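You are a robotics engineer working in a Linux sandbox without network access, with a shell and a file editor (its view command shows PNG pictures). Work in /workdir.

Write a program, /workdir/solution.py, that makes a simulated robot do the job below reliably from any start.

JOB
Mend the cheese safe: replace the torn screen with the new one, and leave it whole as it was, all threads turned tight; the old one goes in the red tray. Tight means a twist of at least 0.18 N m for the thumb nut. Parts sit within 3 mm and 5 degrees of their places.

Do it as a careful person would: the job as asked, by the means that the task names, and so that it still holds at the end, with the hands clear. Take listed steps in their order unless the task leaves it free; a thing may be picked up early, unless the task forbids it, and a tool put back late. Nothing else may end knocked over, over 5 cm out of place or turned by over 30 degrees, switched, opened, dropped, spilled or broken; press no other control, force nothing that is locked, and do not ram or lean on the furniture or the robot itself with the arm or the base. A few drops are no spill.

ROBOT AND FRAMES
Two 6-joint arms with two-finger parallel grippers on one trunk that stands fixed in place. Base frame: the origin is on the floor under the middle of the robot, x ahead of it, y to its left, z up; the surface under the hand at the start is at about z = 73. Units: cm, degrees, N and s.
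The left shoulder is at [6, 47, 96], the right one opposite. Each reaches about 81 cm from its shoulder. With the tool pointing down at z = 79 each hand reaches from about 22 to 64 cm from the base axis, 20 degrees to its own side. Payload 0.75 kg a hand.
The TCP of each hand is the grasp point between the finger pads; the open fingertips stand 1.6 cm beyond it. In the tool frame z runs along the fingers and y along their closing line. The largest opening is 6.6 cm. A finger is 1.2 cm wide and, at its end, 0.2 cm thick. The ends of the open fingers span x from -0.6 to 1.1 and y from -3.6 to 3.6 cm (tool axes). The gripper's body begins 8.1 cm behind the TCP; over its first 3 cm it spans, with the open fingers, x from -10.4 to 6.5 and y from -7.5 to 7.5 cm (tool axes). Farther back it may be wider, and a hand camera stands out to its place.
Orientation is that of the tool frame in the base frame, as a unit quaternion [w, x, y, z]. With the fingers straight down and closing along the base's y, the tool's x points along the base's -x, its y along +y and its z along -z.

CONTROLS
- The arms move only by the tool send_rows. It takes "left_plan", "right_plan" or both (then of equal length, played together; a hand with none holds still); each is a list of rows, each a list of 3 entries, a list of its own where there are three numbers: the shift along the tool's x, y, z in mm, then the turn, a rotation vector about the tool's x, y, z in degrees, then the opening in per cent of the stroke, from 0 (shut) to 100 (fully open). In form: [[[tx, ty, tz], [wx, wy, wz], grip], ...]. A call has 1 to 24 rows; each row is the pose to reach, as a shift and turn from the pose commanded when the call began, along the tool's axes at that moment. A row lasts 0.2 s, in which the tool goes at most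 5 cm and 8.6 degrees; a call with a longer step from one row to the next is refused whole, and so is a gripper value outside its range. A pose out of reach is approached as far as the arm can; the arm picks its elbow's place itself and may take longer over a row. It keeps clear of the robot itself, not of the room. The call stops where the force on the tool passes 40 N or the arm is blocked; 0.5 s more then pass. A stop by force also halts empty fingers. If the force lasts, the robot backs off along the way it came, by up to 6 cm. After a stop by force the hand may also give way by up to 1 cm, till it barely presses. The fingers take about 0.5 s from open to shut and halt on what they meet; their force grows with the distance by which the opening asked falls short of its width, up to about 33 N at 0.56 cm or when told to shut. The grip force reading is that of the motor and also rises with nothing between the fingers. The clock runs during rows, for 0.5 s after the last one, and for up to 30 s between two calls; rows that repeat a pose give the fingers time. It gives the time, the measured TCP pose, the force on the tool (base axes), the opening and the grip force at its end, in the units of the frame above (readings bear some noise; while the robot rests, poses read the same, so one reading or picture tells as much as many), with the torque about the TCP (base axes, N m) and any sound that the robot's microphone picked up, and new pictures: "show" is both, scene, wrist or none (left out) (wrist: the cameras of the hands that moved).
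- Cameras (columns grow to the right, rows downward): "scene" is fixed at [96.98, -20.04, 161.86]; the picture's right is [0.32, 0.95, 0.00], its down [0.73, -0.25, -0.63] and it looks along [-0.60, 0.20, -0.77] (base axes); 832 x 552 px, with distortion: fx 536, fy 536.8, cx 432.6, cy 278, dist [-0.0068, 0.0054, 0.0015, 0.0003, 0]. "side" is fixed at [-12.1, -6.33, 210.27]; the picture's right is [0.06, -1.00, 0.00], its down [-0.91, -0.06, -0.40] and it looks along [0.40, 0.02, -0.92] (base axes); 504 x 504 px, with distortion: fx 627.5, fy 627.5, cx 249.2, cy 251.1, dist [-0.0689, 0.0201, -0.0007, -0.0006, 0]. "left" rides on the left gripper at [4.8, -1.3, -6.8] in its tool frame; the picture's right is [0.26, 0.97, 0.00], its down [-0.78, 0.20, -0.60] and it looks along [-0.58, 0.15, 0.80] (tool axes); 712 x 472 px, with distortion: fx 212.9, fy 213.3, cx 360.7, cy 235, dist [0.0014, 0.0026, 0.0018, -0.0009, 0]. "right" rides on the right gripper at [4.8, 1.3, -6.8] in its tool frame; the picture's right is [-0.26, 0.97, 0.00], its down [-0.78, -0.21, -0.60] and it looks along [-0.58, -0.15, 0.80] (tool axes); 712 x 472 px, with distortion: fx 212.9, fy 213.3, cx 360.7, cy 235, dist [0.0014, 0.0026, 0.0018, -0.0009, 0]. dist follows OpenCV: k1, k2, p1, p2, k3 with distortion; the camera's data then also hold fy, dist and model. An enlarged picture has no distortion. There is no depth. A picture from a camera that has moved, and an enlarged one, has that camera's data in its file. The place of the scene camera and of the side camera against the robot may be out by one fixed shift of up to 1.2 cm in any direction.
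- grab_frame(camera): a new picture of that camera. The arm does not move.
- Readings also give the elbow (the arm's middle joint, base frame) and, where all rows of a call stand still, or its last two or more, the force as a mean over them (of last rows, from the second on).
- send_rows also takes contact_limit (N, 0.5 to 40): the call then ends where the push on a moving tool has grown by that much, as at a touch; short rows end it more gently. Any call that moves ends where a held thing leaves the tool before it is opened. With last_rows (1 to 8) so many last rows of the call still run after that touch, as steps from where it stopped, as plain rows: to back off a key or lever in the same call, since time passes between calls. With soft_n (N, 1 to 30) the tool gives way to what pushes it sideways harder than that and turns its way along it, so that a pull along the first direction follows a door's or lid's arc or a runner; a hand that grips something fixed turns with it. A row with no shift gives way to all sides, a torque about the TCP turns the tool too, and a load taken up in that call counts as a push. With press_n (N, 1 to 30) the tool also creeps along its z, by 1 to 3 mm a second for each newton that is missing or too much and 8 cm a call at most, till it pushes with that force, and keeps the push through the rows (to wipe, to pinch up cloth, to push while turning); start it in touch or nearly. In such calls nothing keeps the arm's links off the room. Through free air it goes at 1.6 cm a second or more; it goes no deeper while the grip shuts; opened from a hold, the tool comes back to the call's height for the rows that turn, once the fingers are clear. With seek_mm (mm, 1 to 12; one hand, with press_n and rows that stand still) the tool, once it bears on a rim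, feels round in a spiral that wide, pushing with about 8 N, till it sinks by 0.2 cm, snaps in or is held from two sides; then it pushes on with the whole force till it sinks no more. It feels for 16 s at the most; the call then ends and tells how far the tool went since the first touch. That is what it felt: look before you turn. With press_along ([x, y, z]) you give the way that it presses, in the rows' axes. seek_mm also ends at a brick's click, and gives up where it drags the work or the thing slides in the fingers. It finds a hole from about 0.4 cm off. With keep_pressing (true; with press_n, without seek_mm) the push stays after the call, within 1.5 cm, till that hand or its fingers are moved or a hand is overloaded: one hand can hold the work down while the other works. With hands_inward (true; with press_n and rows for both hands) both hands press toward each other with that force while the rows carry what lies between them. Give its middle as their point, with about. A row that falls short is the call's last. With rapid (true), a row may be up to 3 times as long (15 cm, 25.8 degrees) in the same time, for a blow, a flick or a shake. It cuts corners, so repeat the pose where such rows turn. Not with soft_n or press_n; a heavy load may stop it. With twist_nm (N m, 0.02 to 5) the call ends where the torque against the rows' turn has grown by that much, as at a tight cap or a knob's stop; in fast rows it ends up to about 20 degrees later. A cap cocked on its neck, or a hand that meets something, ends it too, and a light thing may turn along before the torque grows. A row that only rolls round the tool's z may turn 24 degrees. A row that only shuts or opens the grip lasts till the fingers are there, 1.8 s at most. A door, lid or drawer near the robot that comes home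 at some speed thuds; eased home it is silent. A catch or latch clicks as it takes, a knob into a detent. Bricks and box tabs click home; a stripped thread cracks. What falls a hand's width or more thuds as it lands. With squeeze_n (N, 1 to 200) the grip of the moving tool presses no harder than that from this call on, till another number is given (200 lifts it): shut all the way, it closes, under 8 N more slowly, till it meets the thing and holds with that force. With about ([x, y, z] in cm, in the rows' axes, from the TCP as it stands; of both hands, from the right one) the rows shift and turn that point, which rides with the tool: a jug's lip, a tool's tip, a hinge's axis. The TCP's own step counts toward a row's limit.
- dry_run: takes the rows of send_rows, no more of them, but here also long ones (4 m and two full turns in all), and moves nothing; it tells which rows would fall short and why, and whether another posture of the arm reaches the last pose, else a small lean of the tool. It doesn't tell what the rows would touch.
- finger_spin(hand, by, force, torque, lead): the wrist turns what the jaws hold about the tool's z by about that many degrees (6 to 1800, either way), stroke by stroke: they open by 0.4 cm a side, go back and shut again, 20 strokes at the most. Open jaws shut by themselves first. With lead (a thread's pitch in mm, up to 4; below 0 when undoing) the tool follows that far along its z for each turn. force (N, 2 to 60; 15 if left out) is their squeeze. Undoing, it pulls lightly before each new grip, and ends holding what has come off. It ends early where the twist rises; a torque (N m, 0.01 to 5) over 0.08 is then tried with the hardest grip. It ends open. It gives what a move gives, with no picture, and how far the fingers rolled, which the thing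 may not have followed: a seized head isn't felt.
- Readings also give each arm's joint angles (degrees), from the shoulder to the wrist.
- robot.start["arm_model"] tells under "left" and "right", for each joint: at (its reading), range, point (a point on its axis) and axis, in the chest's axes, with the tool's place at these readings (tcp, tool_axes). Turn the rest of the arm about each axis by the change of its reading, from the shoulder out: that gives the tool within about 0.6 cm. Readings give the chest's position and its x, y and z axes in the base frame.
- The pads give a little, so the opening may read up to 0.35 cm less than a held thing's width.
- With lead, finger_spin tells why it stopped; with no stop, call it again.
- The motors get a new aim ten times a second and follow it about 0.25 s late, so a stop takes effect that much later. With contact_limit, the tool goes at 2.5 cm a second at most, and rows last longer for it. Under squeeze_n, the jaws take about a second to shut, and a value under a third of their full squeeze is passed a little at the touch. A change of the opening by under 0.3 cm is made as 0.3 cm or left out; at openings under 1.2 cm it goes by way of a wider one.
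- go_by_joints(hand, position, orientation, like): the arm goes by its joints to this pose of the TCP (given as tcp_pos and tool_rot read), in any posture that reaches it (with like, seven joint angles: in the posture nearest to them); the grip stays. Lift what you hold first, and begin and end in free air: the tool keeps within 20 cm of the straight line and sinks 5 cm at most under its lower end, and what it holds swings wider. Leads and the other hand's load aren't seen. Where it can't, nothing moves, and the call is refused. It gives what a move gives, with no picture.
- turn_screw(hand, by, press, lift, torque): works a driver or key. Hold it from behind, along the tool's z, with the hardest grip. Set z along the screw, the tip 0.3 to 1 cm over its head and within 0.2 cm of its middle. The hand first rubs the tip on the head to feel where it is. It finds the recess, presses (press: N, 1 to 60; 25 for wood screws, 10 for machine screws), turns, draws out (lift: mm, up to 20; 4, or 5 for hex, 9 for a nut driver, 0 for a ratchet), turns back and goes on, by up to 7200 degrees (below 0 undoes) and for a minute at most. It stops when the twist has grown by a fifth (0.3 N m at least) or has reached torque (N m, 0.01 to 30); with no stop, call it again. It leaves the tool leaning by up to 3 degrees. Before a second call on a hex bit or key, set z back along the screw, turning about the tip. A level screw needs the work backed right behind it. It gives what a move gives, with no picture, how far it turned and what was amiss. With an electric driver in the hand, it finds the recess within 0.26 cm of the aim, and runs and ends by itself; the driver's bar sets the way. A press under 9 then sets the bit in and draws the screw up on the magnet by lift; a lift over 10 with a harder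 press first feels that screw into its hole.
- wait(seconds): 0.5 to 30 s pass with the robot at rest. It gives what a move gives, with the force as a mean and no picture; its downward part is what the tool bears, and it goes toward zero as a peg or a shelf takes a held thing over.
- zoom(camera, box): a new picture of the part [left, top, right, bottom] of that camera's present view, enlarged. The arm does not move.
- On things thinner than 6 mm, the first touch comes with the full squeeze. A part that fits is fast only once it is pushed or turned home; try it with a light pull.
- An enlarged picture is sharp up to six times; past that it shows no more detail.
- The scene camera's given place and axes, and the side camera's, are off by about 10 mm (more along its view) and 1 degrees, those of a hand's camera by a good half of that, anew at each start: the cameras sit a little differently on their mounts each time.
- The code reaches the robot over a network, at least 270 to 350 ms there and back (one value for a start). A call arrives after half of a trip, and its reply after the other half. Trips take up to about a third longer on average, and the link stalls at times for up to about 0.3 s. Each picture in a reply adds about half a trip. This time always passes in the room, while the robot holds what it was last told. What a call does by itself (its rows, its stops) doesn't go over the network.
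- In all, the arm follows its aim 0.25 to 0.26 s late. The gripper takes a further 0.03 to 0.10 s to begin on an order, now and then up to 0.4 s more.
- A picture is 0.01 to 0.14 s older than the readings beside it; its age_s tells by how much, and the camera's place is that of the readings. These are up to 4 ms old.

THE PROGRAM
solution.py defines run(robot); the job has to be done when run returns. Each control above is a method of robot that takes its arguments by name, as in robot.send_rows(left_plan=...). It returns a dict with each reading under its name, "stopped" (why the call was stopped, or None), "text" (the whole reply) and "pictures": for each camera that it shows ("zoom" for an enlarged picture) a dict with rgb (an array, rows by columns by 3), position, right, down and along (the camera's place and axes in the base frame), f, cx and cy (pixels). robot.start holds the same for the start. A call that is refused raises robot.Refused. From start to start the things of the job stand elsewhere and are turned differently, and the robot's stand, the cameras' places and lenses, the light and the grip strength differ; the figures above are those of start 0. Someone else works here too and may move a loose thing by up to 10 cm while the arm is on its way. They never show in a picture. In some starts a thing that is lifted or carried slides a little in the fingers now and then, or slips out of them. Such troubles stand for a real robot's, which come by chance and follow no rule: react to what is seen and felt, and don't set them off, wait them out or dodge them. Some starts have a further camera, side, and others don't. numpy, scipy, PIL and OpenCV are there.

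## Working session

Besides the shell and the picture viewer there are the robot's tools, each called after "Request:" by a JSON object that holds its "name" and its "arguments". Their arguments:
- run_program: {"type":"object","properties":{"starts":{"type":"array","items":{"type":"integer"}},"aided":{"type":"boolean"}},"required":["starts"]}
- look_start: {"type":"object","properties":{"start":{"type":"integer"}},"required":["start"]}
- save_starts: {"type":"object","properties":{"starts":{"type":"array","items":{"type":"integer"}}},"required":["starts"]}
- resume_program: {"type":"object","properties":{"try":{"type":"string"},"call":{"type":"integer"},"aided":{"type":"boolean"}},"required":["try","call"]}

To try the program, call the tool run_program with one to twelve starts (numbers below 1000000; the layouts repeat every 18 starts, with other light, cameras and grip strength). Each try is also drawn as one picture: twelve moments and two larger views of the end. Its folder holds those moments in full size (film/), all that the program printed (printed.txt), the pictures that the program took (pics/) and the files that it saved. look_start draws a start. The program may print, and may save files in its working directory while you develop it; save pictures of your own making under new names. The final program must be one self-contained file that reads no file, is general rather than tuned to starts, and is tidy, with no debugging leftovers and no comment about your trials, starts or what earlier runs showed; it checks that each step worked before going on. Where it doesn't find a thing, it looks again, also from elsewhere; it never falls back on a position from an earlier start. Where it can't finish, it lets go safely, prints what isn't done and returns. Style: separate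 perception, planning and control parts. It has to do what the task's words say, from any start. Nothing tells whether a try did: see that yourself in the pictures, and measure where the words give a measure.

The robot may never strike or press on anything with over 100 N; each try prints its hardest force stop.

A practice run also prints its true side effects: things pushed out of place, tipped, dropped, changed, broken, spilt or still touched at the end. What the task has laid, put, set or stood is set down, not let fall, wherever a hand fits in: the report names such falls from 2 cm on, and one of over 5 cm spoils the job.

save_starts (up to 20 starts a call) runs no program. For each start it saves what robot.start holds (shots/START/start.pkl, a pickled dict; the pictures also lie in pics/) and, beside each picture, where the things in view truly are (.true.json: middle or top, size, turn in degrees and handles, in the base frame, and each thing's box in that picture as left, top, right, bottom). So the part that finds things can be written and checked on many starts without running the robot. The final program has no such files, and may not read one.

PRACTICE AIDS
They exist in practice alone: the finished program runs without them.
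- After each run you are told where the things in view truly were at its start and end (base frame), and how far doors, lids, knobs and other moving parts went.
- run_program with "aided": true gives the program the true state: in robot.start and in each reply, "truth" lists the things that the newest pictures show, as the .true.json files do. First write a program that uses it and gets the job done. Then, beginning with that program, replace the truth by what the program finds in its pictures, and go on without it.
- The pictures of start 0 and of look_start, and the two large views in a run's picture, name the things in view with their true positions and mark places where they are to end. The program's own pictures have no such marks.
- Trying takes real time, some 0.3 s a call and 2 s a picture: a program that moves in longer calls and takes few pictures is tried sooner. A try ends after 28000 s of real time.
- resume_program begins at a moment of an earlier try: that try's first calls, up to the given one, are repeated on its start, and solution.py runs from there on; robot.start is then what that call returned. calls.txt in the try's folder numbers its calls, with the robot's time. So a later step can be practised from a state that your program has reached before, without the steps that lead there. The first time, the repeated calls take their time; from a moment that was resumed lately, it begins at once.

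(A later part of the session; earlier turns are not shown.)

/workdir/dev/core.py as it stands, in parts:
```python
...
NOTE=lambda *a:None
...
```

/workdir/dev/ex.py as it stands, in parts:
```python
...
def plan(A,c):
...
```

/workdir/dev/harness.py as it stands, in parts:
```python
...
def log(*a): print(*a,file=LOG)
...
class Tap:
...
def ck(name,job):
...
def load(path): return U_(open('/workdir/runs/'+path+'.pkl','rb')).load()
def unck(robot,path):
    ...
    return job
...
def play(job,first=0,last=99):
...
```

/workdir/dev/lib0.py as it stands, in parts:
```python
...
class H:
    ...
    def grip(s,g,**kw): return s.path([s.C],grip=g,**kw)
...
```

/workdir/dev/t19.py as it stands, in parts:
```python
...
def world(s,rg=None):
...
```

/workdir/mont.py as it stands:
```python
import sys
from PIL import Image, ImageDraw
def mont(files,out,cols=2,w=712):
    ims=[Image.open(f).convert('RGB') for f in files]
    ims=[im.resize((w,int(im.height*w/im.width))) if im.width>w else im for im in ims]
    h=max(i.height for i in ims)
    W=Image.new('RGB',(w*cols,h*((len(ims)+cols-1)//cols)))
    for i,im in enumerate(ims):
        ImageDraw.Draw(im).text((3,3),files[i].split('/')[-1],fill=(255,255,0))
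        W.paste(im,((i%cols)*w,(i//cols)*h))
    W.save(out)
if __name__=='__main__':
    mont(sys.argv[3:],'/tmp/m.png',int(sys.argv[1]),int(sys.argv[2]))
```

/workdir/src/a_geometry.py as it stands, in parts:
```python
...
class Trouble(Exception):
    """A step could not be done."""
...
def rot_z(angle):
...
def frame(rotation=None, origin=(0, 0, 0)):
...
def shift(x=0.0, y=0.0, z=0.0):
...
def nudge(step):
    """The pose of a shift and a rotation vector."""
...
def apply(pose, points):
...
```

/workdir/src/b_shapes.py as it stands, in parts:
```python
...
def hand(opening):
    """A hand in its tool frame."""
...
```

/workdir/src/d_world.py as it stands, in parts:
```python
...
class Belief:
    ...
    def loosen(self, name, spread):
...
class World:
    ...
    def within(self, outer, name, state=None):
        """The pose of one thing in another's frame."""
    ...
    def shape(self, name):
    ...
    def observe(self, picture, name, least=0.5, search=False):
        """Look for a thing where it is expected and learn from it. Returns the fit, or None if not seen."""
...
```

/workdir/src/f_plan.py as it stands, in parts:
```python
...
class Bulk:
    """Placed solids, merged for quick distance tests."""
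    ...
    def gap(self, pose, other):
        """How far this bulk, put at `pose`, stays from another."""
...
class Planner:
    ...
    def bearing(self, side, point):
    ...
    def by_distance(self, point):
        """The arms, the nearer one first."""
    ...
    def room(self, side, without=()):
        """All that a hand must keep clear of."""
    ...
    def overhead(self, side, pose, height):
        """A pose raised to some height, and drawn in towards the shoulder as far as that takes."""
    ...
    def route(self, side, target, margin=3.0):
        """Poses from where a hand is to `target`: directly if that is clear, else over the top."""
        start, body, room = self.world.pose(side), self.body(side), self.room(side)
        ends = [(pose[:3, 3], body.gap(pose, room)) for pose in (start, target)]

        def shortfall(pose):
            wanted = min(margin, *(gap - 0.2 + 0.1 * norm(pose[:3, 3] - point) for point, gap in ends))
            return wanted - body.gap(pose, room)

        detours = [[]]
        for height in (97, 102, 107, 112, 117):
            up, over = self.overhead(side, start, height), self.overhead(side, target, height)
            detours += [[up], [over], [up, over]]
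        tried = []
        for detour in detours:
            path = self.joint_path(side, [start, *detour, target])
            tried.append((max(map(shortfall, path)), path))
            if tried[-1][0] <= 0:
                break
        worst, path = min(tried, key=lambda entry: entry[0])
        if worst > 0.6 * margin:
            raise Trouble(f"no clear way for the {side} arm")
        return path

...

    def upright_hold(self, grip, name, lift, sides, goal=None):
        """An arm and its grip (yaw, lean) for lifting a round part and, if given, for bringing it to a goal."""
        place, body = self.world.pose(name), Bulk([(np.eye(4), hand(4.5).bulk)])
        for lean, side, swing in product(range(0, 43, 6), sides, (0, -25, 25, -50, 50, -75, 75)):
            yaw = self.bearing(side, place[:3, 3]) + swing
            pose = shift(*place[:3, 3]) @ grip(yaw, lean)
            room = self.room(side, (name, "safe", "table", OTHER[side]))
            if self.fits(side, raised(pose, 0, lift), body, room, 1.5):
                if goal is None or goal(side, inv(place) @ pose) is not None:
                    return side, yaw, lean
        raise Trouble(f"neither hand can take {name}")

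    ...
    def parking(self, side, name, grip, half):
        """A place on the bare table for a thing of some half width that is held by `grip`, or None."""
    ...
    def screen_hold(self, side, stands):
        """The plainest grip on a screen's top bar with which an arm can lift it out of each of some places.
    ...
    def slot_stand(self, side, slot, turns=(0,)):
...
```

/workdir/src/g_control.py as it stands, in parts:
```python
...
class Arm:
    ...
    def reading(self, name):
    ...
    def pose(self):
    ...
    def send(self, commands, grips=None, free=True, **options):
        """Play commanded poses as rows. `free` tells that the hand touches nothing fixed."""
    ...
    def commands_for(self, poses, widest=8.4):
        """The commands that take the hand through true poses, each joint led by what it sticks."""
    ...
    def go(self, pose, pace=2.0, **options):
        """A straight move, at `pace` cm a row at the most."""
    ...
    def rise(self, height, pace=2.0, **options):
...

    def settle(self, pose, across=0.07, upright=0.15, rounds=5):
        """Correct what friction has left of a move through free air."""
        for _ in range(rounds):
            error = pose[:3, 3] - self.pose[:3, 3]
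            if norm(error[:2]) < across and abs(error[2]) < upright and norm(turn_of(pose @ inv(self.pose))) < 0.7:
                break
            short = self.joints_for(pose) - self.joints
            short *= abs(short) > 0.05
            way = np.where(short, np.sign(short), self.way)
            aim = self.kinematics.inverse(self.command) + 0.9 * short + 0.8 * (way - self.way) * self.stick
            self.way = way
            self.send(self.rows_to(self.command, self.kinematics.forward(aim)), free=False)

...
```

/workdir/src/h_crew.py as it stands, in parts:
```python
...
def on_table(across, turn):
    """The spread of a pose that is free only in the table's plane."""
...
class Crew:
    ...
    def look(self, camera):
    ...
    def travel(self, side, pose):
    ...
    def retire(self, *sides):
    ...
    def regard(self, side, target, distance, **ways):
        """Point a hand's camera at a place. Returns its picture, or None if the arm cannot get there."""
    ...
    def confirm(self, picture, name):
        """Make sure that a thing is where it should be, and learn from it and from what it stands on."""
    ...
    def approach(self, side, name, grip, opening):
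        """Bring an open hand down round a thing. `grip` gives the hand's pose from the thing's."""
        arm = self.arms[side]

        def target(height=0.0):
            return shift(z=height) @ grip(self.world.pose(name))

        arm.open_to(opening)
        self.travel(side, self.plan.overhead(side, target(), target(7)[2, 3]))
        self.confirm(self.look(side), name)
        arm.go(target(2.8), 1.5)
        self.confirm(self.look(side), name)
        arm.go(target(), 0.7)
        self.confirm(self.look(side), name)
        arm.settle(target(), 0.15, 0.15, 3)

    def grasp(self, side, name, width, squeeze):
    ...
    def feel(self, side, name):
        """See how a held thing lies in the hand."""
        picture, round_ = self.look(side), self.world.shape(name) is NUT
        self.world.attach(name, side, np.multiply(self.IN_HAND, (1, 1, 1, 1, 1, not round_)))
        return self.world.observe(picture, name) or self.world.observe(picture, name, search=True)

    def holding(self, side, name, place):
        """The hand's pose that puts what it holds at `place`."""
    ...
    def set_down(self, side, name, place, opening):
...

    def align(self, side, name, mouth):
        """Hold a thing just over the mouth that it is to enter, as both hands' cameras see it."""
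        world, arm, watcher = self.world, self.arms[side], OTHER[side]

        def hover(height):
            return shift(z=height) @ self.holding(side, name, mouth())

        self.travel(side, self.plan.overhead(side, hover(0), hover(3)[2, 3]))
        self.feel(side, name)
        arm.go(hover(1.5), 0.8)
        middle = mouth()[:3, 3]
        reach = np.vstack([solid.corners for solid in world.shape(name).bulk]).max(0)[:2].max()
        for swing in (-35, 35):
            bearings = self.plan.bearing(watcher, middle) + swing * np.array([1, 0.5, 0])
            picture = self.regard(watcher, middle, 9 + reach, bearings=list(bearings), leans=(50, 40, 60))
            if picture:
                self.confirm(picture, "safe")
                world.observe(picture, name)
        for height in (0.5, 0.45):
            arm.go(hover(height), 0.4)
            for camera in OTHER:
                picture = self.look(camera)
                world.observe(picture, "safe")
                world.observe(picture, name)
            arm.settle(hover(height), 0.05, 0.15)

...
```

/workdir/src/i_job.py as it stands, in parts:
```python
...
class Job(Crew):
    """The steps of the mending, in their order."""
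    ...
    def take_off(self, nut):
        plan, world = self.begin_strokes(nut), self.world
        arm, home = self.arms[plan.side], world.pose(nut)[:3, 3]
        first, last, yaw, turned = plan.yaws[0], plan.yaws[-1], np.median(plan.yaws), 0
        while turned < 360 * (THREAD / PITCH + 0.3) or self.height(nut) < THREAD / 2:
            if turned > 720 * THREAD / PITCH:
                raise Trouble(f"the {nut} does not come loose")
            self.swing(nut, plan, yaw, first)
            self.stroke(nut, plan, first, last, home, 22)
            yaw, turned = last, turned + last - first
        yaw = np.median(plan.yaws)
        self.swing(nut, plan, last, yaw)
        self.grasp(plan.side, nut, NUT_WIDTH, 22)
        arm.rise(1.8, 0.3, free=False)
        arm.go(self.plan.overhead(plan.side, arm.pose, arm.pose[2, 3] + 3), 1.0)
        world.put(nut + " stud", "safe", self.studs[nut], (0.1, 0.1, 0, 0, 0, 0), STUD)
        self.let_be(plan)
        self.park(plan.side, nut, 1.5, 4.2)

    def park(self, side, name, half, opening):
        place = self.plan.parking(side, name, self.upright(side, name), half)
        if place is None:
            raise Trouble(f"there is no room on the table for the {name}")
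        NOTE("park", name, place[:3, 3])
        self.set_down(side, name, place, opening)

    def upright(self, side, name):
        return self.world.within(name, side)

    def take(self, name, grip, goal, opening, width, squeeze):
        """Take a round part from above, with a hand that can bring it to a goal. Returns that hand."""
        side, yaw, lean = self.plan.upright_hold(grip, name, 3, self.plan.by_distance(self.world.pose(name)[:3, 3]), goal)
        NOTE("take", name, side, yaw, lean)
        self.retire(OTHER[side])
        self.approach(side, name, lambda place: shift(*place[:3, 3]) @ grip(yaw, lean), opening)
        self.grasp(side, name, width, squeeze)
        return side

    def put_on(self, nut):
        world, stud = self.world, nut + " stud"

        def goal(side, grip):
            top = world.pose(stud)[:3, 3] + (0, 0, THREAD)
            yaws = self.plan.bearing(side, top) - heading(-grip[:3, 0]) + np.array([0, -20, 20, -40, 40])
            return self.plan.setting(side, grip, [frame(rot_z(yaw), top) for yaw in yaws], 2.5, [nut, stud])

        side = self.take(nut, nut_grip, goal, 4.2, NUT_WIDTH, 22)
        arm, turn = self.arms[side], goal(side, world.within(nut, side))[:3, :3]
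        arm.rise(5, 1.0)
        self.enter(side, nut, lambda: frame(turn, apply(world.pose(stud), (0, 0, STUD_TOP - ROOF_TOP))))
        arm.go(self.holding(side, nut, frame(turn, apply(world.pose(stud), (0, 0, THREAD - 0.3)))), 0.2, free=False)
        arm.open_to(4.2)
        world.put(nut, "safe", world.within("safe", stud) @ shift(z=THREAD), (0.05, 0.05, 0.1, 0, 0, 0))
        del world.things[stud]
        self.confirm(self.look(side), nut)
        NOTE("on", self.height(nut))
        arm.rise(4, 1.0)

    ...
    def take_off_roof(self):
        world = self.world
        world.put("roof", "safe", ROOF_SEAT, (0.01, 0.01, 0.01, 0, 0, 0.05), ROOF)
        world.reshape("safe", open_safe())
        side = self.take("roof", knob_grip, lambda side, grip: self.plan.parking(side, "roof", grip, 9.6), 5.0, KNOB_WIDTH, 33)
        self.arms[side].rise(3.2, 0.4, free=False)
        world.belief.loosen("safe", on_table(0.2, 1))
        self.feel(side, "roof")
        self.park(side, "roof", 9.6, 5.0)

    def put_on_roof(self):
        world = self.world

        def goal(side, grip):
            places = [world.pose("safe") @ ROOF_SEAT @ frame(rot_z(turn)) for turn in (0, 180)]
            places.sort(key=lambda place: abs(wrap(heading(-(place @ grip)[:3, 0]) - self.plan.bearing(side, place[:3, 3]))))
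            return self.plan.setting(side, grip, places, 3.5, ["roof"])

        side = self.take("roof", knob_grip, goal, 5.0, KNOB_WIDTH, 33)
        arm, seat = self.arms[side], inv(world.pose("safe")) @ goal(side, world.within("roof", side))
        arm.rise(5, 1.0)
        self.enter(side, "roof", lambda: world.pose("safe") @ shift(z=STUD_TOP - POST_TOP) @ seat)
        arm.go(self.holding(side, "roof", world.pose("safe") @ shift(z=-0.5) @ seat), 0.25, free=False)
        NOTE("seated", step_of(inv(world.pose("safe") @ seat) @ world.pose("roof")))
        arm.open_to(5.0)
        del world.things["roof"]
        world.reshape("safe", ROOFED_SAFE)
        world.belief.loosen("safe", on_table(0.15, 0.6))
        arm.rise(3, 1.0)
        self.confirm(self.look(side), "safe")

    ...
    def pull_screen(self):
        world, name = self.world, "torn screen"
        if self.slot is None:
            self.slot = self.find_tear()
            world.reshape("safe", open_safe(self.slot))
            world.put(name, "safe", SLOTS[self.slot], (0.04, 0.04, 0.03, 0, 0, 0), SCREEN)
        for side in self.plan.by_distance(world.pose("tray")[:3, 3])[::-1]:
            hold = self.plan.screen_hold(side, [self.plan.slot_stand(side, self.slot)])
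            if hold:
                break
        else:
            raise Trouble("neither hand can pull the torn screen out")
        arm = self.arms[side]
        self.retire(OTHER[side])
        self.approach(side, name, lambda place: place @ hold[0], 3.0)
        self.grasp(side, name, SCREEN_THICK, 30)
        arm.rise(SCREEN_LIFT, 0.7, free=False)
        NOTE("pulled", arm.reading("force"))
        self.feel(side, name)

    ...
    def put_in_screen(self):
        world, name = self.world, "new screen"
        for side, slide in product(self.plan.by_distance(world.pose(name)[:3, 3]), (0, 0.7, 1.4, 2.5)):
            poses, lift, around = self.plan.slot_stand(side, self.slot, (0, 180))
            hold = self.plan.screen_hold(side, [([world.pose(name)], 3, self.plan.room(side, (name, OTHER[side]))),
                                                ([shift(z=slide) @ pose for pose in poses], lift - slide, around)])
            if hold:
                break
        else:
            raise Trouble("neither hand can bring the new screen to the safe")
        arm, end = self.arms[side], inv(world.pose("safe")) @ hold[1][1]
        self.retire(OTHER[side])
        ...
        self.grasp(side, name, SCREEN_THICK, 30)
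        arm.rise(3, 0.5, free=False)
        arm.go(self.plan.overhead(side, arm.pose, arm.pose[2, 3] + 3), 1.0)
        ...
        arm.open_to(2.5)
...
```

View /tmp/m.png

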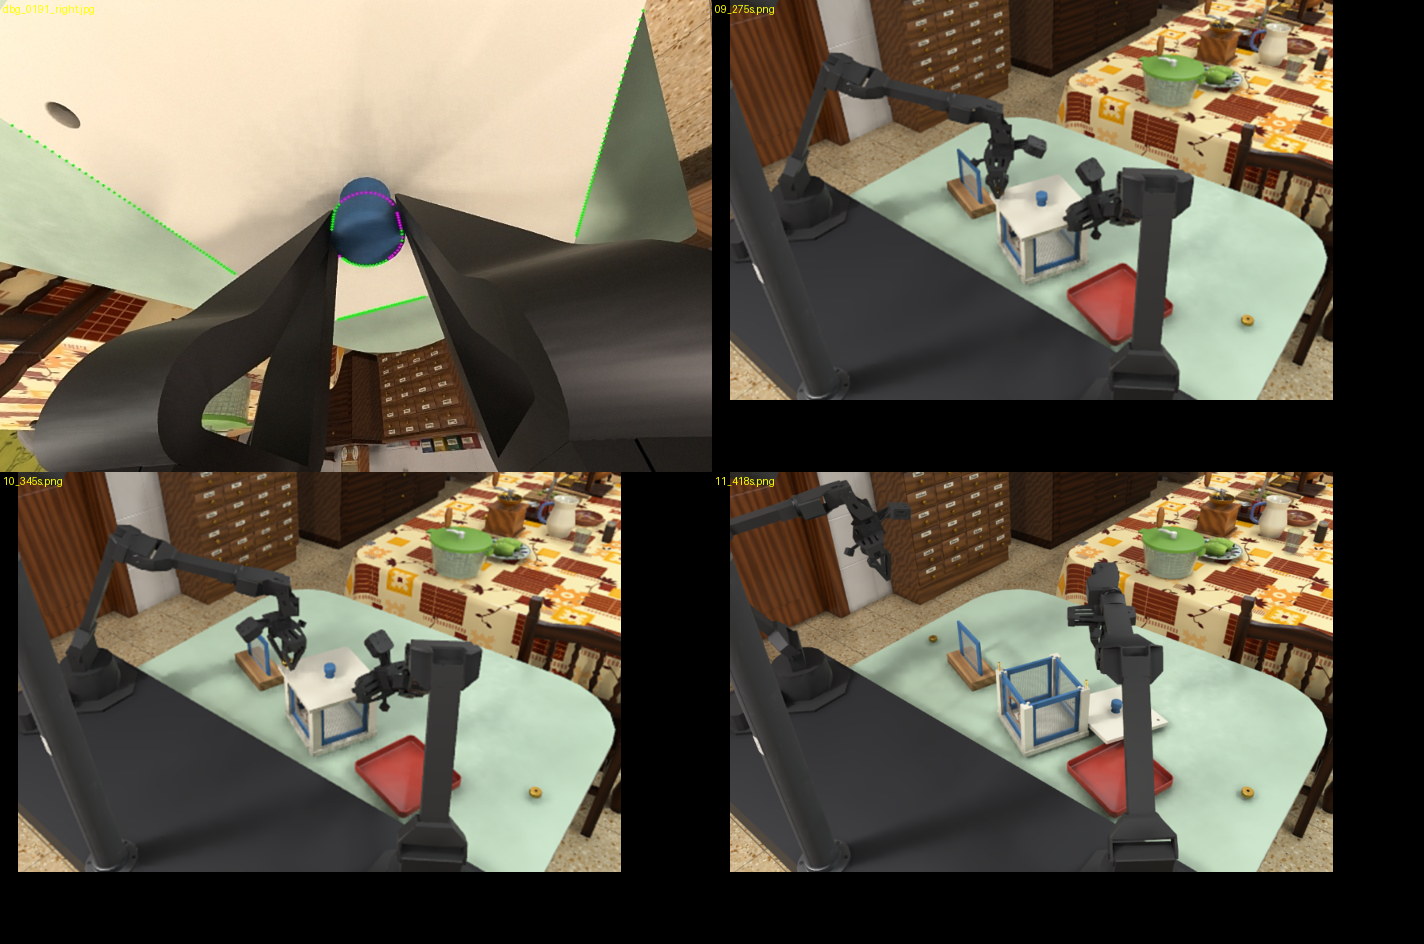

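```bash
cd /workdir; git add -A src dev solution.py mont.py >/dev/null 2>&1; git commit -qm "pipeline draft" ; python3 - <<'E'
import re
def sub(f,a,b):
    s=open(f).read(); assert s.count(a)==1,(f,a,s.count(a)); open(f,'w').write(s.replace(a,b))
sub('src/f_plan.py','''        def shortfall(pose):
            wanted = min(margin, *(gap - 0.2 + 0.1 * norm(pose[:3, 3] - point) for point, gap in ends))
            return wanted - body.gap(pose, room)
''','''        def shortfall(pose):
            wanted = min(margin, *(gap - 0.2 + 0.15 * norm(pose[:3, 3] - point) for point, gap in ends))
            return (wanted - body.gap(pose, room)) / max(wanted, 0.3)
''')
sub('src/f_plan.py','if worst > 0.6 * margin:','if worst > 0.55:')
sub('src/g_control.py','''    def settle(self''','''    def draw_up(self, height, pace):
        """Lift something out of its seat, making up for its weight."""
        target = shift(z=height) @ self.pose
        self.go(target, pace, free=False)
        self.settle(target, 0.3, 0.25)

    def settle(self''')
sub('src/i_job.py','''        arm.rise(1.8, 0.3, free=False)
''','''        arm.draw_up(1.8, 0.3)
''')
sub('src/i_job.py','''        self.park(plan.side, nut, 1.5, 4.2)

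    def park(self, side, name, half, opening):
        place = self.plan.parking(side, name, self.upright(side, name), half)
        if place is None:
            raise Trouble(f"there is no room on the table for the {name}")
        NOTE("park", name, place[:3, 3])
        self.set_down(side, name, place, opening)

    def upright(self, side, name):
        return self.world.within(name, side)
''','''        place = self.plan.parking(plan.side, nut, world.within(nut, plan.side), 1.5)
        if place is None:
            raise Trouble(f"there is no room on the table for the {nut}")
        self.set_down(plan.side, nut, place, 4.2)
''')
sub('src/i_job.py','''Returns that hand."""
        side, yaw, lean = self.plan.upright_hold(grip, name, 3, self.plan.by_distance(self.world.pose(name)[:3, 3]), goal)''','''Returns both."""
        side, yaw, lean, place = self.plan.upright_hold(grip, name, 3.6, goal)''')
sub('src/i_job.py','''        self.grasp(side, name, width, squeeze)
        return side
''','''        self.grasp(side, name, width, squeeze)
        return side, place
''')
sub('src/i_job.py','''        side = self.take(nut, nut_grip, goal, 4.2, NUT_WIDTH, 22)
        arm, turn = self.arms[side], goal(side, world.within(nut, side))[:3, :3]''','''        side, place = self.take(nut, nut_grip, goal, 4.2, NUT_WIDTH, 22)
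        arm, turn = self.arms[side], place[:3, :3]''')
sub('src/i_job.py','''        side = self.take("roof", knob_grip, lambda side, grip: self.plan.parking(side, "roof", grip, 9.6), 5.0, KNOB_WIDTH, 33)
        self.arms[side].rise(3.2, 0.4, free=False)
        world.belief.loosen("safe", on_table(0.2, 1))
        self.feel(side, "roof")
        self.park(side, "roof", 9.6, 5.0)
''','''        side, place = self.take("roof", knob_grip, lambda side, grip: self.plan.parking(side, "roof", grip, 9.6), 5.0,
                                KNOB_WIDTH, 33)
        arm = self.arms[side]
        arm.draw_up(3.6, 0.4)
        world.belief.loosen("safe", on_table(0.2, 1))
        self.feel(side, "roof")
        arm.go(self.plan.overhead(side, arm.pose, arm.pose[2, 3] + 2), 1.0)
        self.set_down(side, "roof", place, 5.0)
''')
sub('src/i_job.py','''        side = self.take("roof", knob_grip, goal, 5.0, KNOB_WIDTH, 33)
        arm, seat = self.arms[side], inv(world.pose("safe")) @ goal(side, world.within("roof", side))''','''        side, place = self.take("roof", knob_grip, goal, 5.0, KNOB_WIDTH, 33)
        arm, seat = self.arms[side], inv(world.pose("safe")) @ place''')
sub('src/i_job.py','''        arm.rise(SCREEN_LIFT, 0.7, free=False)''','''        arm.draw_up(SCREEN_LIFT, 0.7)''')
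sub('src/i_job.py','''        arm.rise(3, 0.5, free=False)''','''        arm.draw_up(3, 0.5)''')
sub('src/f_plan.py','''    def upright_hold(self, grip, name, lift, sides, goal=None):
        """An arm and its grip (yaw, lean) for lifting a round part and, if given, for bringing it to a goal."""
        place, body = self.world.pose(name), Bulk([(np.eye(4), hand(4.5).bulk)])
        for lean, side, swing in product(range(0, 43, 6), sides, (0, -25, 25, -50, 50, -75, 75)):''','''    def upright_hold(self, grip, name, lift, goal):
        """An arm, its grip's yaw and lean for lifting a round part, and the place that `goal` finds for that grip."""
        place, body = self.world.pose(name), Bulk([(np.eye(4), hand(4.5).bulk)])
        for lean, side, swing in product(range(0, 43, 6), self.by_distance(place[:3, 3]), (0, -25, 25, -50, 50, -75, 75)):''')
sub('src/f_plan.py','''                if goal is None or goal(side, inv(place) @ pose) is not None:
                    return side, yaw, lean
''','''                found = goal(side, inv(place) @ pose)
                if found is not None:
                    return side, yaw, lean, found
''')
sub('src/h_crew.py','''        arm = self.arms[side]
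        self.travel(side, shift(z=6)''','''        arm = self.arms[side]
        NOTE("park", name, place[:3, 3])
        self.travel(side, shift(z=6)''')
E
cat >> dev/harness.py <<'E'
def auto(robot,last=99):
    "a fresh try, or the checkpoint that matches a resumed one"
    r=Tap(robot); t=robot.start['time_s']
    if not t: return play(Job(r),0,last)
    best=None
    for f in sorted(glob.glob('/workdir/runs/*/log.txt')):
        for l in open(f):
            m=re.match(r'== (\w+) .*n(\d+) t([\d.]+) real',l)
            if m and abs(float(m[3])-t)<.06:
                path=f.split('/')[-2]+'/ck_'+m[1]
                try: j=load(path)[1]
                except Exception: continue
                if all(norm(j.arms[s].reading('tcp_pos')-robot.start[s+'_tcp_pos'])<.3 for s in OTHER): best=path,m[1]
    log('resume',best); job=unck(r,best[0]); return play(job,int(best[1]),last)
E
cat > solution.py <<'E'
import sys; sys.path.insert(0,'/workdir/dev')
from harness import *
def run(robot):
    auto(robot)
E
python3 -c "
import sys; sys.path.insert(0,'dev'); import core"; sed -n 185p runs/013_start10/calls.txt; grep -n "^185\|^186" runs/013_start10/calls.txt
```

```text
185 423.9 s grab_frame
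185:185 423.9 s grab_frame
186:186 428.1 s send_rowsbash: git: command not found
```

Request:
{"name": "resume_program", "arguments": {"try": "013_start10", "call": 185, "aided": true}}

```text
start 10: the program crashed; ended at 424 s after 0 calls; force stops 0; side effects: none; picture: runs/014_start10/film.png
truly, at the start (base frame, cm): cheese safe middle [41.8, 6.5, 81.8], turned -125.0 degrees; new screen middle [52.7, 31.2, 80.4], turned -57.0 degrees; fly screen middle [37.6, 0.4, 81.6], turned -35.0 degrees; fly screen middle [47.9, 2.3, 81.6], turned -125.0 degrees; fly screen middle [46.1, 12.6, 81.6], turned -35.0 degrees; safe roof middle [41.8, 6.5, 90.2], turned -125.0 degrees; thumb nut middle [39.9, 17.3, 90.0], turned -125.0 degrees; thumb nut middle [43.8, -4.3, 90.0], turned -125.0 degrees; torn screen middle [35.8, 10.7, 81.6], turned -125.0 degrees; scrap tray top [54.5, -22.3, 73.4], turned -68.0 degrees
truly, at the end (base frame, cm): cheese safe middle [41.8, 6.5, 81.8], turned -124.0 degrees; new screen middle [52.7, 31.2, 80.4], turned -57.0 degrees; fly screen middle [37.7, 0.4, 81.6], turned -34.0 degrees; fly screen middle [47.9, 2.3, 81.6], turned -124.0 degrees; fly screen middle [46.0, 12.6, 81.6], turned -34.0 degrees; safe roof middle [41.8, 6.5, 90.2], turned -124.0 degrees; thumb nut middle [49.0, 53.5, 73.8], turned 173.0 degrees; thumb nut middle [49.7, -42.5, 73.8], turned 83.0 degrees; torn screen middle [35.7, 10.7, 81.6], turned -124.0 degrees; scrap tray top [54.5, -22.3, 73.4], turned -68.0 degrees; screen holder middle [52.7, 31.2, 74.5], turned -57.0 degrees
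Traceback (most recent call last):
  File "solution.py", line 4, in run
    auto(robot)
    ~~~~^^^^^^^
  File "/workdir/dev/harness.py", line 88, in auto
    log('resume',best); job=unck(r,best[0]); return play(job,int(best[1]),last)
                                   ~~~~^^^
TypeError: 'NoneType' object is not subscriptable
```

```bash
cd /workdir; rm -rf .git; mkdir -p bak; cp -r src bak/src_01; sed -i 's/abs(float(m\[3\])-t)<.06/abs(float(m[3])-t)<1.5/' dev/harness.py; cat runs/014_start10/calls.txt | tail -2
```

```text
184 423.6 s send_rows
185 423.9 s grab_frame
```

Request:
{"name": "resume_program", "arguments": {"try": "013_start10", "call": 185, "aided": true}}

```text
start 10: the program ran to its end; ended at 615 s after 100 calls; force stops 1, the hardest at 44 N; side effects: safe screen is still touched; picture: runs/015_start10/film.png
truly, at the start (base frame, cm): cheese safe middle [41.8, 6.5, 81.8], turned -125.0 degrees; new screen middle [52.7, 31.2, 80.4], turned -57.0 degrees; fly screen middle [37.6, 0.4, 81.6], turned -35.0 degrees; fly screen middle [47.9, 2.3, 81.6], turned -125.0 degrees; fly screen middle [46.1, 12.6, 81.6], turned -35.0 degrees; safe roof middle [41.8, 6.5, 90.2], turned -125.0 degrees; thumb nut middle [39.9, 17.3, 90.0], turned -125.0 degrees; thumb nut middle [43.8, -4.3, 90.0], turned -125.0 degrees; torn screen middle [35.8, 10.7, 81.6], turned -125.0 degrees; scrap tray top [54.5, -22.3, 73.4], turned -68.0 degrees
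truly, at the end (base frame, cm): cheese safe middle [41.8, 6.5, 81.8], turned -124.0 degrees; new screen middle [35.2, 9.8, 92.2], turned -125.0 degrees; fly screen middle [37.6, 0.4, 81.6], turned -34.0 degrees; fly screen middle [47.8, 2.3, 81.6], turned -124.0 degrees; fly screen middle [45.9, 12.7, 81.6], turned -34.0 degrees; safe roof middle [65.2, 51.6, 75.0], turned -75.0 degrees; thumb nut middle [49.0, 53.5, 73.8], turned 173.0 degrees; thumb nut middle [49.7, -42.5, 73.8], turned 83.0 degrees; torn screen middle [53.2, -19.8, 73.7], turned -68.0 degrees; scrap tray top [54.2, -21.3, 73.4], turned -68.0 degrees; screen holder middle [52.6, 31.2, 74.5], turned -57.0 degrees; red tray middle [54.2, -21.3, 74.2], turned -68.0 degrees
FAILED 7 put in the new screen Stopped('the left arm stopped in row 18 (left hand): the force on the tool passed its limit at 44 N (the readings are from after the stop); the commanded pose is now the measured one')
```

```bash
cd /workdir; python3 dev/v.py '015*' 4 7 -s | grep -v "^ File\|^ [a-z]*\.\|^ try" | cut -c1-150
```

```text
##### 015_start10
resume ('013_start10/ck_4', '4')
== 4 take off the roof n185 t423.9 real 0
n185 t423.9 take roof left -48.66 6
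 see 188 left roof 0.94 174 [-0.08 0.02 0.01 0.01 0.05 0.07] chi 0.2
 see 190 left roof 0.88 182 [-0.01 0.02 -0.03 0.01 0.09 0. ] chi 0.2
 see 192 left roof 0.87 190 [-0.05 0.01 0.01 -0.03 0.02 0.02] chi 0.2
 see 194 left roof 0.89 166 [0.11 0.02 -0.01 -0.16 -0.07 -0.06] chi 0.6
 see 197 left roof 0.87 163 [0.05 -0.01 -0. -0.28 -0.88 -0.11] chi 0.5
n198 t446.6 park roof [66. 51. 72.99]
 see 201 left roof 0.88 166 [0. 0. 0. -0.03 -0.03 -0.03] chi 0.0
 see 206 left roof 0.87 162 [0.01 -0.01 -0.15 0.05 0.07 -0.02] chi 1.5
== 5 pull out the torn screen n206 t463.4 real 43
 see 208 left safe 0.77 493 [-0.05 -0.01 0.02 -0.16 0.11 -0.34] chi 1.5
 see 210 left safe 0.78 522 [0.02 -0.21 0.03 -0.24 -0.08 0.03] chi 1.2
n210 t474.6 tear 0 [np.float64(7.9), np.float64(7.51)]
 see 214 left safe 0.68 400 [-0.02 0.1 0.02 0.03 -0.21 0.3 ] chi 3.0
 see 214 left torn screen 0.61 106 [-0.04 -0.02 0.01 0. 0.04 0. ] chi 1.9
 see 216 left safe 0.56 322 [0.01 -0.03 0.04 0.05 -0.09 -0.04] chi 0.6
 see 216 left torn screen 0.65 167 [0.01 -0.01 0.01 -0.01 0.04 -0.02] chi 1.6
 see 218 left safe 0.55 270 [-0.02 0.03 -0.03 0.02 0.12 0.02] chi 0.5
 see 218 left torn screen 0.62 182 [0.02 -0.01 -0. -0.02 -0.02 -0. ] chi 2.8
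 see 221 left torn screen 0.73 138 [0.1 -0.18 0.04 0.65 -0.04 -0.06] chi 2.1
n222 t496.9 pulled [-0.2 0.8 -5.2]
 see 223 left torn screen 0.82 193 [0.08 -0.05 0.07 -0.77 -0.42 -0.11] chi 0.9
== 6 lay the torn screen in the tray n223 t496.9 real 75
 see 225 left torn screen 0.47 104 [-0.16 0.42 0.08 -1.3 0.57 -0.17] chi 9.9
 see 225 left torn screen 0.47 106 [-0.16 0.17 0.01 0.25 0.54 -0.3 ] chi 2.5
 see 228 right torn screen 0.69 135 [-0.06 0.1 -0.26 4.13 1.29 0.02] chi 9.4
 see 230 right torn screen 0.73 207 [0.06 0.47 -0.35 1.02 -0.3 0.28] chi 9.8
 see 232 right torn screen 0.80 270 [-0.03 0.25 -0.06 0.25 -0.06 0.1 ] chi 3.7
 see 235 right torn screen 0.85 193 [-0.05 0.06 -0.04 0.19 0.18 -0.16] chi 0.4
 see 239 right torn screen 0.86 196 [0.03 0.03 -0. 0.02 -0.21 -0.04] chi 0.1
 see 241 right tray 1.00 72 [-0.08 0.06 0.01 0.03 0.04 0.12] chi 0.3
== 7 put in the new screen n248 t546.3 real 127
 see 251 left holder 0.97 87 [0.1 0.05 -0.01 0.05 -0.06 -0.04] chi 0.3
 see 251 left new screen 0.85 146 [0.02 0. -0.04 0.04 -0.1 0.06] chi 0.3
 see 253 left holder 0.99 93 [0.02 0.05 -0. 0.03 0. -0.06] chi 0.1
 see 253 left new screen 0.82 186 [-0. 0.04 -0.01 0.04 -0.03 0.03] chi 0.5
 see 255 left holder 0.99 85 [-0.05 0.01 -0. 0.02 0.02 -0.02] chi 0.1
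 see 255 left new screen 0.78 168 [-0. -0.05 -0.03 -0.01 -0.03 0.06] chi 0.6
 see 258 left new screen 0.84 74 [0.03 -0.12 -0. 0.11 -0.18 0.02] chi 0.7
 see 262 left new screen 0.80 190 [-0.02 -0.04 0.06 -0.05 0.08 -0.07] chi 0.3
 see 265 right safe 0.67 309 [-0.03 -0.16 -0.01 -0.29 0.44 0.21] chi 5.5
 see 265 right new screen 0.82 135 [-0.06 0.03 -0.05 -0.25 0.18 -0.12] chi 1.0
 see 267 left safe 0.74 398 [-0.17 0.13 0. 0.09 0.12 -0.34] chi 9.4
 see 267 left new screen 0.80 191 [-0. 0. 0. 0.05 0.01 0.02] chi 0.3
 see 268 right safe 0.68 344 [0.01 -0.01 -0. -0.03 0.01 0.01] chi 0.6
 see 268 right new screen 0.84 168 [0.01 0.02 -0.11 0.01 0.11 0. ] chi 7.2
 see 273 left safe 0.74 419 [-0.02 0.01 -0.01 -0.02 0. -0.05] chi 0.8
 see 273 left new screen 0.83 199 [-0. -0. 0. 0.01 0. 0.02] chi 0.2
 see 274 right safe 0.67 326 [-0.01 -0.01 -0. -0.02 0.02 0.01] chi 0.3
 see 274 right new screen 0.85 165 [0.01 0.01 0. 0. 0.06 -0.06] chi 2.2
n279 t590.0 enter new screen 0.1 [0.12 -0.39 -0.25 -0.45 -0.72 0.08]
n280 t595.4 enter new screen 0.2 [0.07 -0.53 -0.4 -0.24 -0.41 -0.09]
n281 t600.9 enter new screen 0.3 [0.1 -0.49 -0.59 -0.1 -0.29 -0.42]
n282 t602.8 down 10 [0.53 -1.1 12.09 -1.09 -2.21 -0.83] [1.5 -7.9 24.4]
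n283 t606.0 down 7 [1.38 -1.29 11.07 -1.86 -4.61 -0.47] [-3.3 0.9 36.2]
n284 t609.9 down 4 [1.1 -2.81 7.97 -2.47 -4.17 -1.7 ] [-8.1 -0.7 35.4]
 !! call 285 send_rows {'stopped': 'stopped in row 18 (left hand): the force on the tool passed its limit at 44 N (the readings are from after the sto
Traceback (most recent call last):
core.Stopped: the left arm stopped in row 18 (left hand): the force on the tool passed its limit at 44 N (the readings are from after the stop); the c
```

View /workdir/runs/015_start10/film.png

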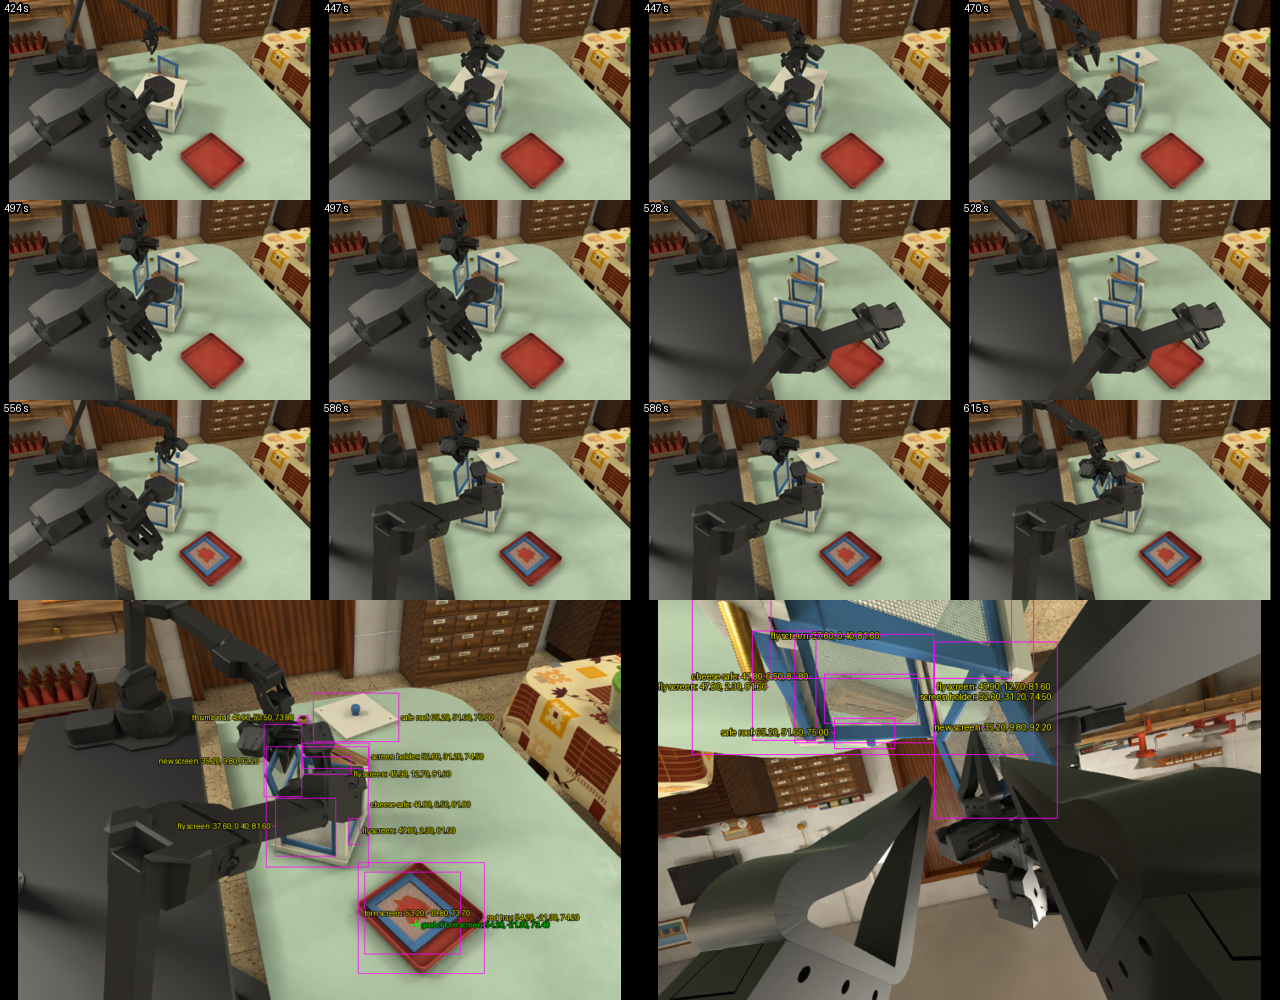

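```bash
cd /workdir; r=runs/015_start10; python3 - <<'E'
import cv2,numpy as np
r='runs/015_start10'
a=[cv2.resize(cv2.imread(f'{r}/dbg_{n}.jpg')[0:330,60:660],None,fx=2,fy=2,interpolation=cv2.INTER_CUBIC) for n in('0273_left','0274_right')]
cv2.imwrite('/tmp/m.png',np.vstack(a))
E
sed -n '260,285p' $r/calls.txt | tr '\n' ';'
```

```text
260 563.0 s send_rows;261 567.3 s send_rows;262 567.7 s grab_frame;263 569.2 s send_rows;264 574.2 s send_rows;265 574.5 s grab_frame;266 576.1 s send_rows;267 576.4 s grab_frame;268 577.1 s grab_frame;269 578.4 s send_rows;270 579.4 s send_rows;271 580.5 s send_rows;272 581.6 s send_rows;273 581.9 s grab_frame;274 582.6 s grab_frame;275 583.9 s send_rows;276 585.0 s send_rows;277 586.1 s send_rows;278 587.1 s send_rows;279 590.0 s send_rows;280 595.4 s send_rows;281 600.9 s send_rows;282 602.8 s send_rows;283 606.0 s send_rows;284 609.9 s send_rows;285 614.4 s send_rows;
```

View /tmp/m.png

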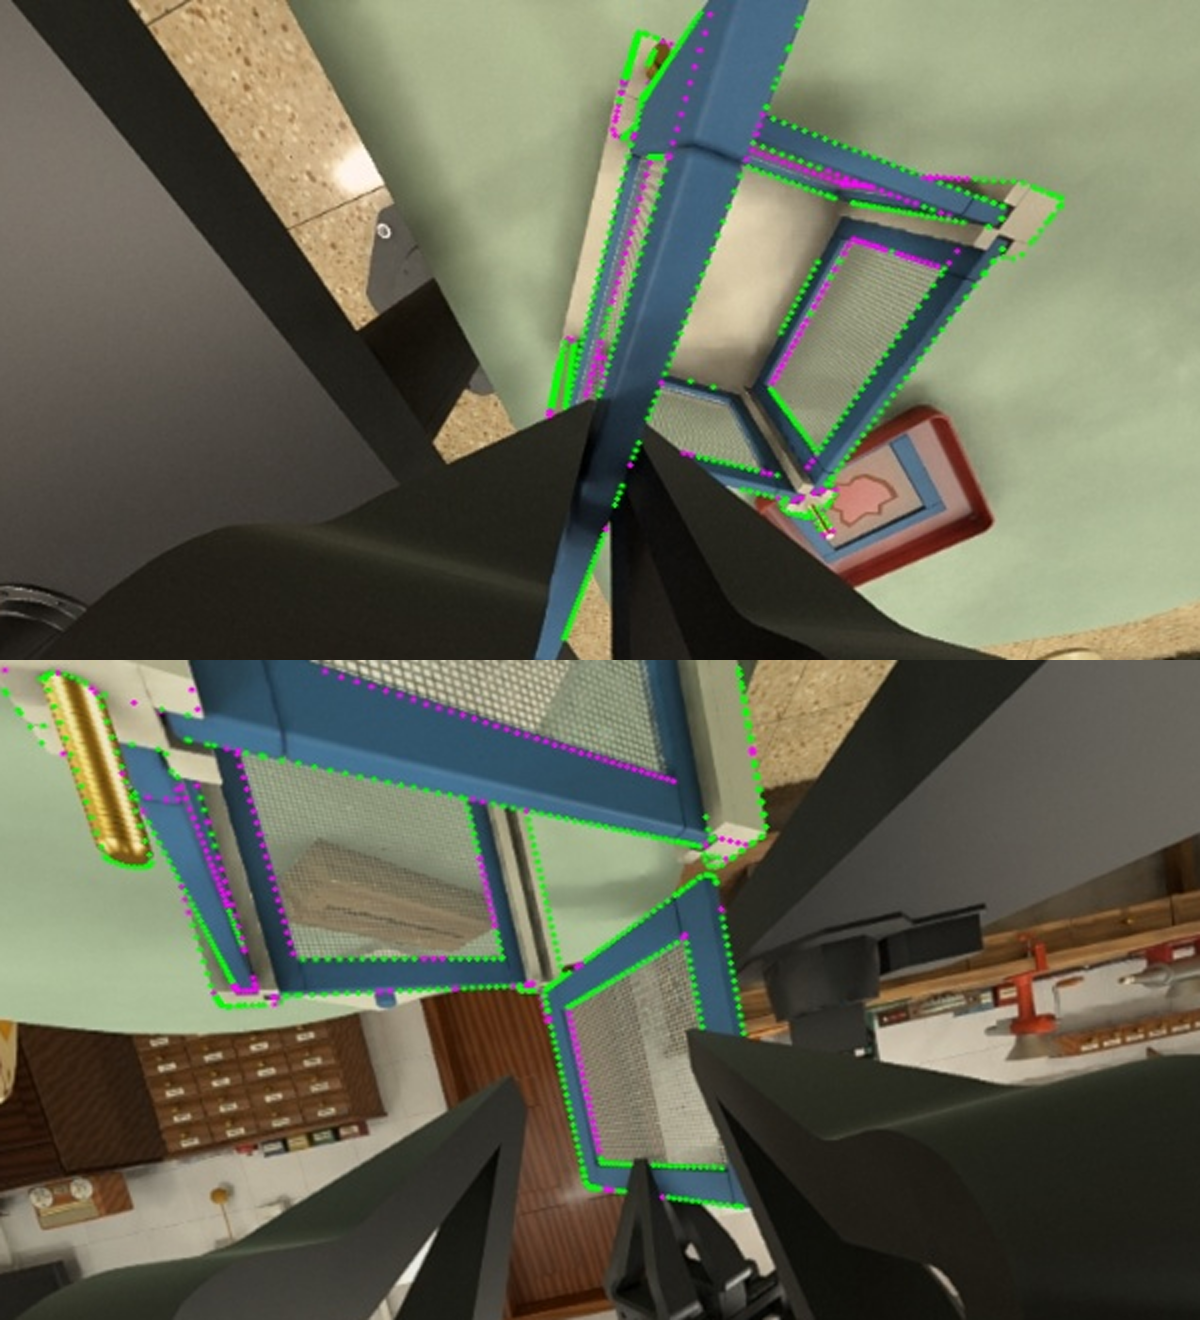

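```bash
cd /workdir; python3 - <<'E'
import re
def sub(f,a,b):
    s=open(f).read(); assert s.count(a)==1,(f,a,s.count(a)); open(f,'w').write(s.replace(a,b))
s=open('src/h_crew.py').read()
i=s.index('    def align(self')
s=s[:i]+'''    def watch(self, side, name):
        """See, with both hands' cameras, how a held thing stands to the safe."""
        self.world.belief.loosen("safe", on_table(0.04, 0.2))
        self.feel(side, name)
        picture = self.look(OTHER[side])
        self.world.observe(picture, "safe")
        self.world.observe(picture, name)

    def align(self, side, name, place):
        """Bring a held thing to a pose just over the safe, with the other hand looking on."""
        world, arm, watcher = self.world, self.arms[side], OTHER[side]

        def hover(height):
            return shift(z=height) @ self.holding(side, name, world.pose("safe") @ place)

        if norm(hover(1.2)[:3, 3] - arm.pose[:3, 3]) > 3:
            self.travel(side, self.plan.overhead(side, hover(0), hover(3)[2, 3]))
            self.feel(side, name)
        arm.go(hover(1.2), 0.8)
        middle = (world.pose("safe") @ place)[:3, 3]
        reach = np.vstack([solid.corners for solid in world.shape(name).bulk]).max(0)[:2].max()
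        for swing in (-35, 35):
            bearings = self.plan.bearing(watcher, middle) + swing * np.array([1, 0.5, 0])
            picture = self.regard(watcher, middle, 9 + reach, bearings=list(bearings), leans=(50, 40, 60))
            if picture:
                self.confirm(picture, "safe")
                world.observe(picture, name)
        for height in (0.5, 0.15):
            arm.go(hover(height), 0.2)
            self.watch(side, name)

    def coax(self, side, name, places):
        """Take a held thing through poses on the safe, then see where it has got to."""
        arm, safe = self.arms[side], self.world.pose("safe")
        arm.send(arm.commands_for([self.holding(side, name, safe @ place) for place in places]), free=False)
        self.watch(side, name)
        return self.world.within("safe", name)
'''
open('src/h_crew.py','w').write(s)
s=open('src/h_crew.py').read()
sub('src/h_crew.py','''        return self.world.observe(picture, name) or self.world.observe(picture, name, search=True)
''','''        fit = self.world.observe(picture, name) or self.world.observe(picture, name, search=True)
        if self.world.pose(side)[2, 3] > 88:
            self.world.observe(picture, "safe")
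        return fit
''')
E
cat > dev/ex.py <<'E'
from harness import *
def corner(low):
    A=shift(0,low*SCREEN_HALF,0)
    return lambda mouth,inset,height,tilt,across=0,yaw=0: mouth@A@shift(across,-low*inset,height)@frame(rot_z(yaw)@rot([-low*tilt,0,0]))@inv(A)
def corners(mouth,pose): return apply(inv(mouth)@pose,[(0,SCREEN_HALF,0),(0,-SCREEN_HALF,0)]).ravel()
def trial(job,side,name,mouth,bias,low=1):
    arm=job.arms[side]; P=corner(low); m=mouth@nudge(np.array(bias,float))
    job.align(side,name,P(m,.25,.3,4))
    log('TRIAL',bias,'hover',corners(mouth,job.world.within('safe',name)))
    k=np.arange(1,49)
    got=job.coax(side,name,[P(m,.25,h,4,a) for h,a in zip(np.linspace(.25,-.55,48),.28*np.sin(k*np.pi/6))])
    log('TRIAL  A',corners(mouth,got),arm.reading('force'))
    rows=[P(m,i,-.55,t) for i,t in zip(np.linspace(.25,-.25,6),np.linspace(4,3.3,6))]
    k=np.arange(1,43)
    rows+=[P(m,-.25,-.55,t,0,y) for t,y in zip(np.linspace(3.3,0,42),1.3*np.sin(k*np.pi/6))]
    got=job.coax(side,name,rows); c=corners(mouth,got)
    log('TRIAL  B',c,arm.reading('force'))
    if max(c[2],c[5])<-.2:
        got=job.coax(side,name,[mouth@shift(z=z) for z in np.linspace(-.7,-2.5,10)])
        log('TRIAL  C',corners(mouth,got),arm.reading('force'))
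        arm.rise(3.5,.5,free=False)
    else: arm.rise(1.8,.5,free=False)
    job.feel(side,name)
def run(robot):
    job=unck(Tap(robot),'015_start10/ck_7'); self=job
    world,name=self.world,'new screen'
    for side, slide in product(self.plan.by_distance(world.pose(name)[:3, 3]), (0, 0.7, 1.4, 2.5)):
        poses, lift, around = self.plan.slot_stand(side, self.slot, (0, 180))
        hold = self.plan.screen_hold(side, [([world.pose(name)], 3, self.plan.room(side, (name, OTHER[side]))),
                                            ([shift(z=slide) @ pose for pose in poses], lift - slide, around)])
        if hold: break
    arm, end = self.arms[side], inv(world.pose("safe")) @ hold[1][1]
    self.retire(OTHER[side]); self.approach(side, name, lambda place: place @ hold[0], 3.0)
    self.grasp(side, name, SCREEN_THICK, 40); arm.draw_up(3,.5)
    arm.go(self.plan.overhead(side, arm.pose, arm.pose[2, 3] + 3), 1.0)
    mouth=shift(z=POST_TOP-end[2,3])@end
    job.x=(side,name,mouth); job.align(side,name,shift(z=1)@mouth); ck('hover',job)
    for bias in [(0,0,0,0,0,0),(.15,0,0,0,0,0),(-.15,.1,0,0,0,0),(0,-.1,0,0,0,.7),(0,0,0,0,0,-.7)]:
        trial(job,side,name,mouth,bias)
E
cat > solution.py <<'E'
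import sys; sys.path.insert(0,'/workdir/dev')
from ex import run
E
```

```text
(no output)
```

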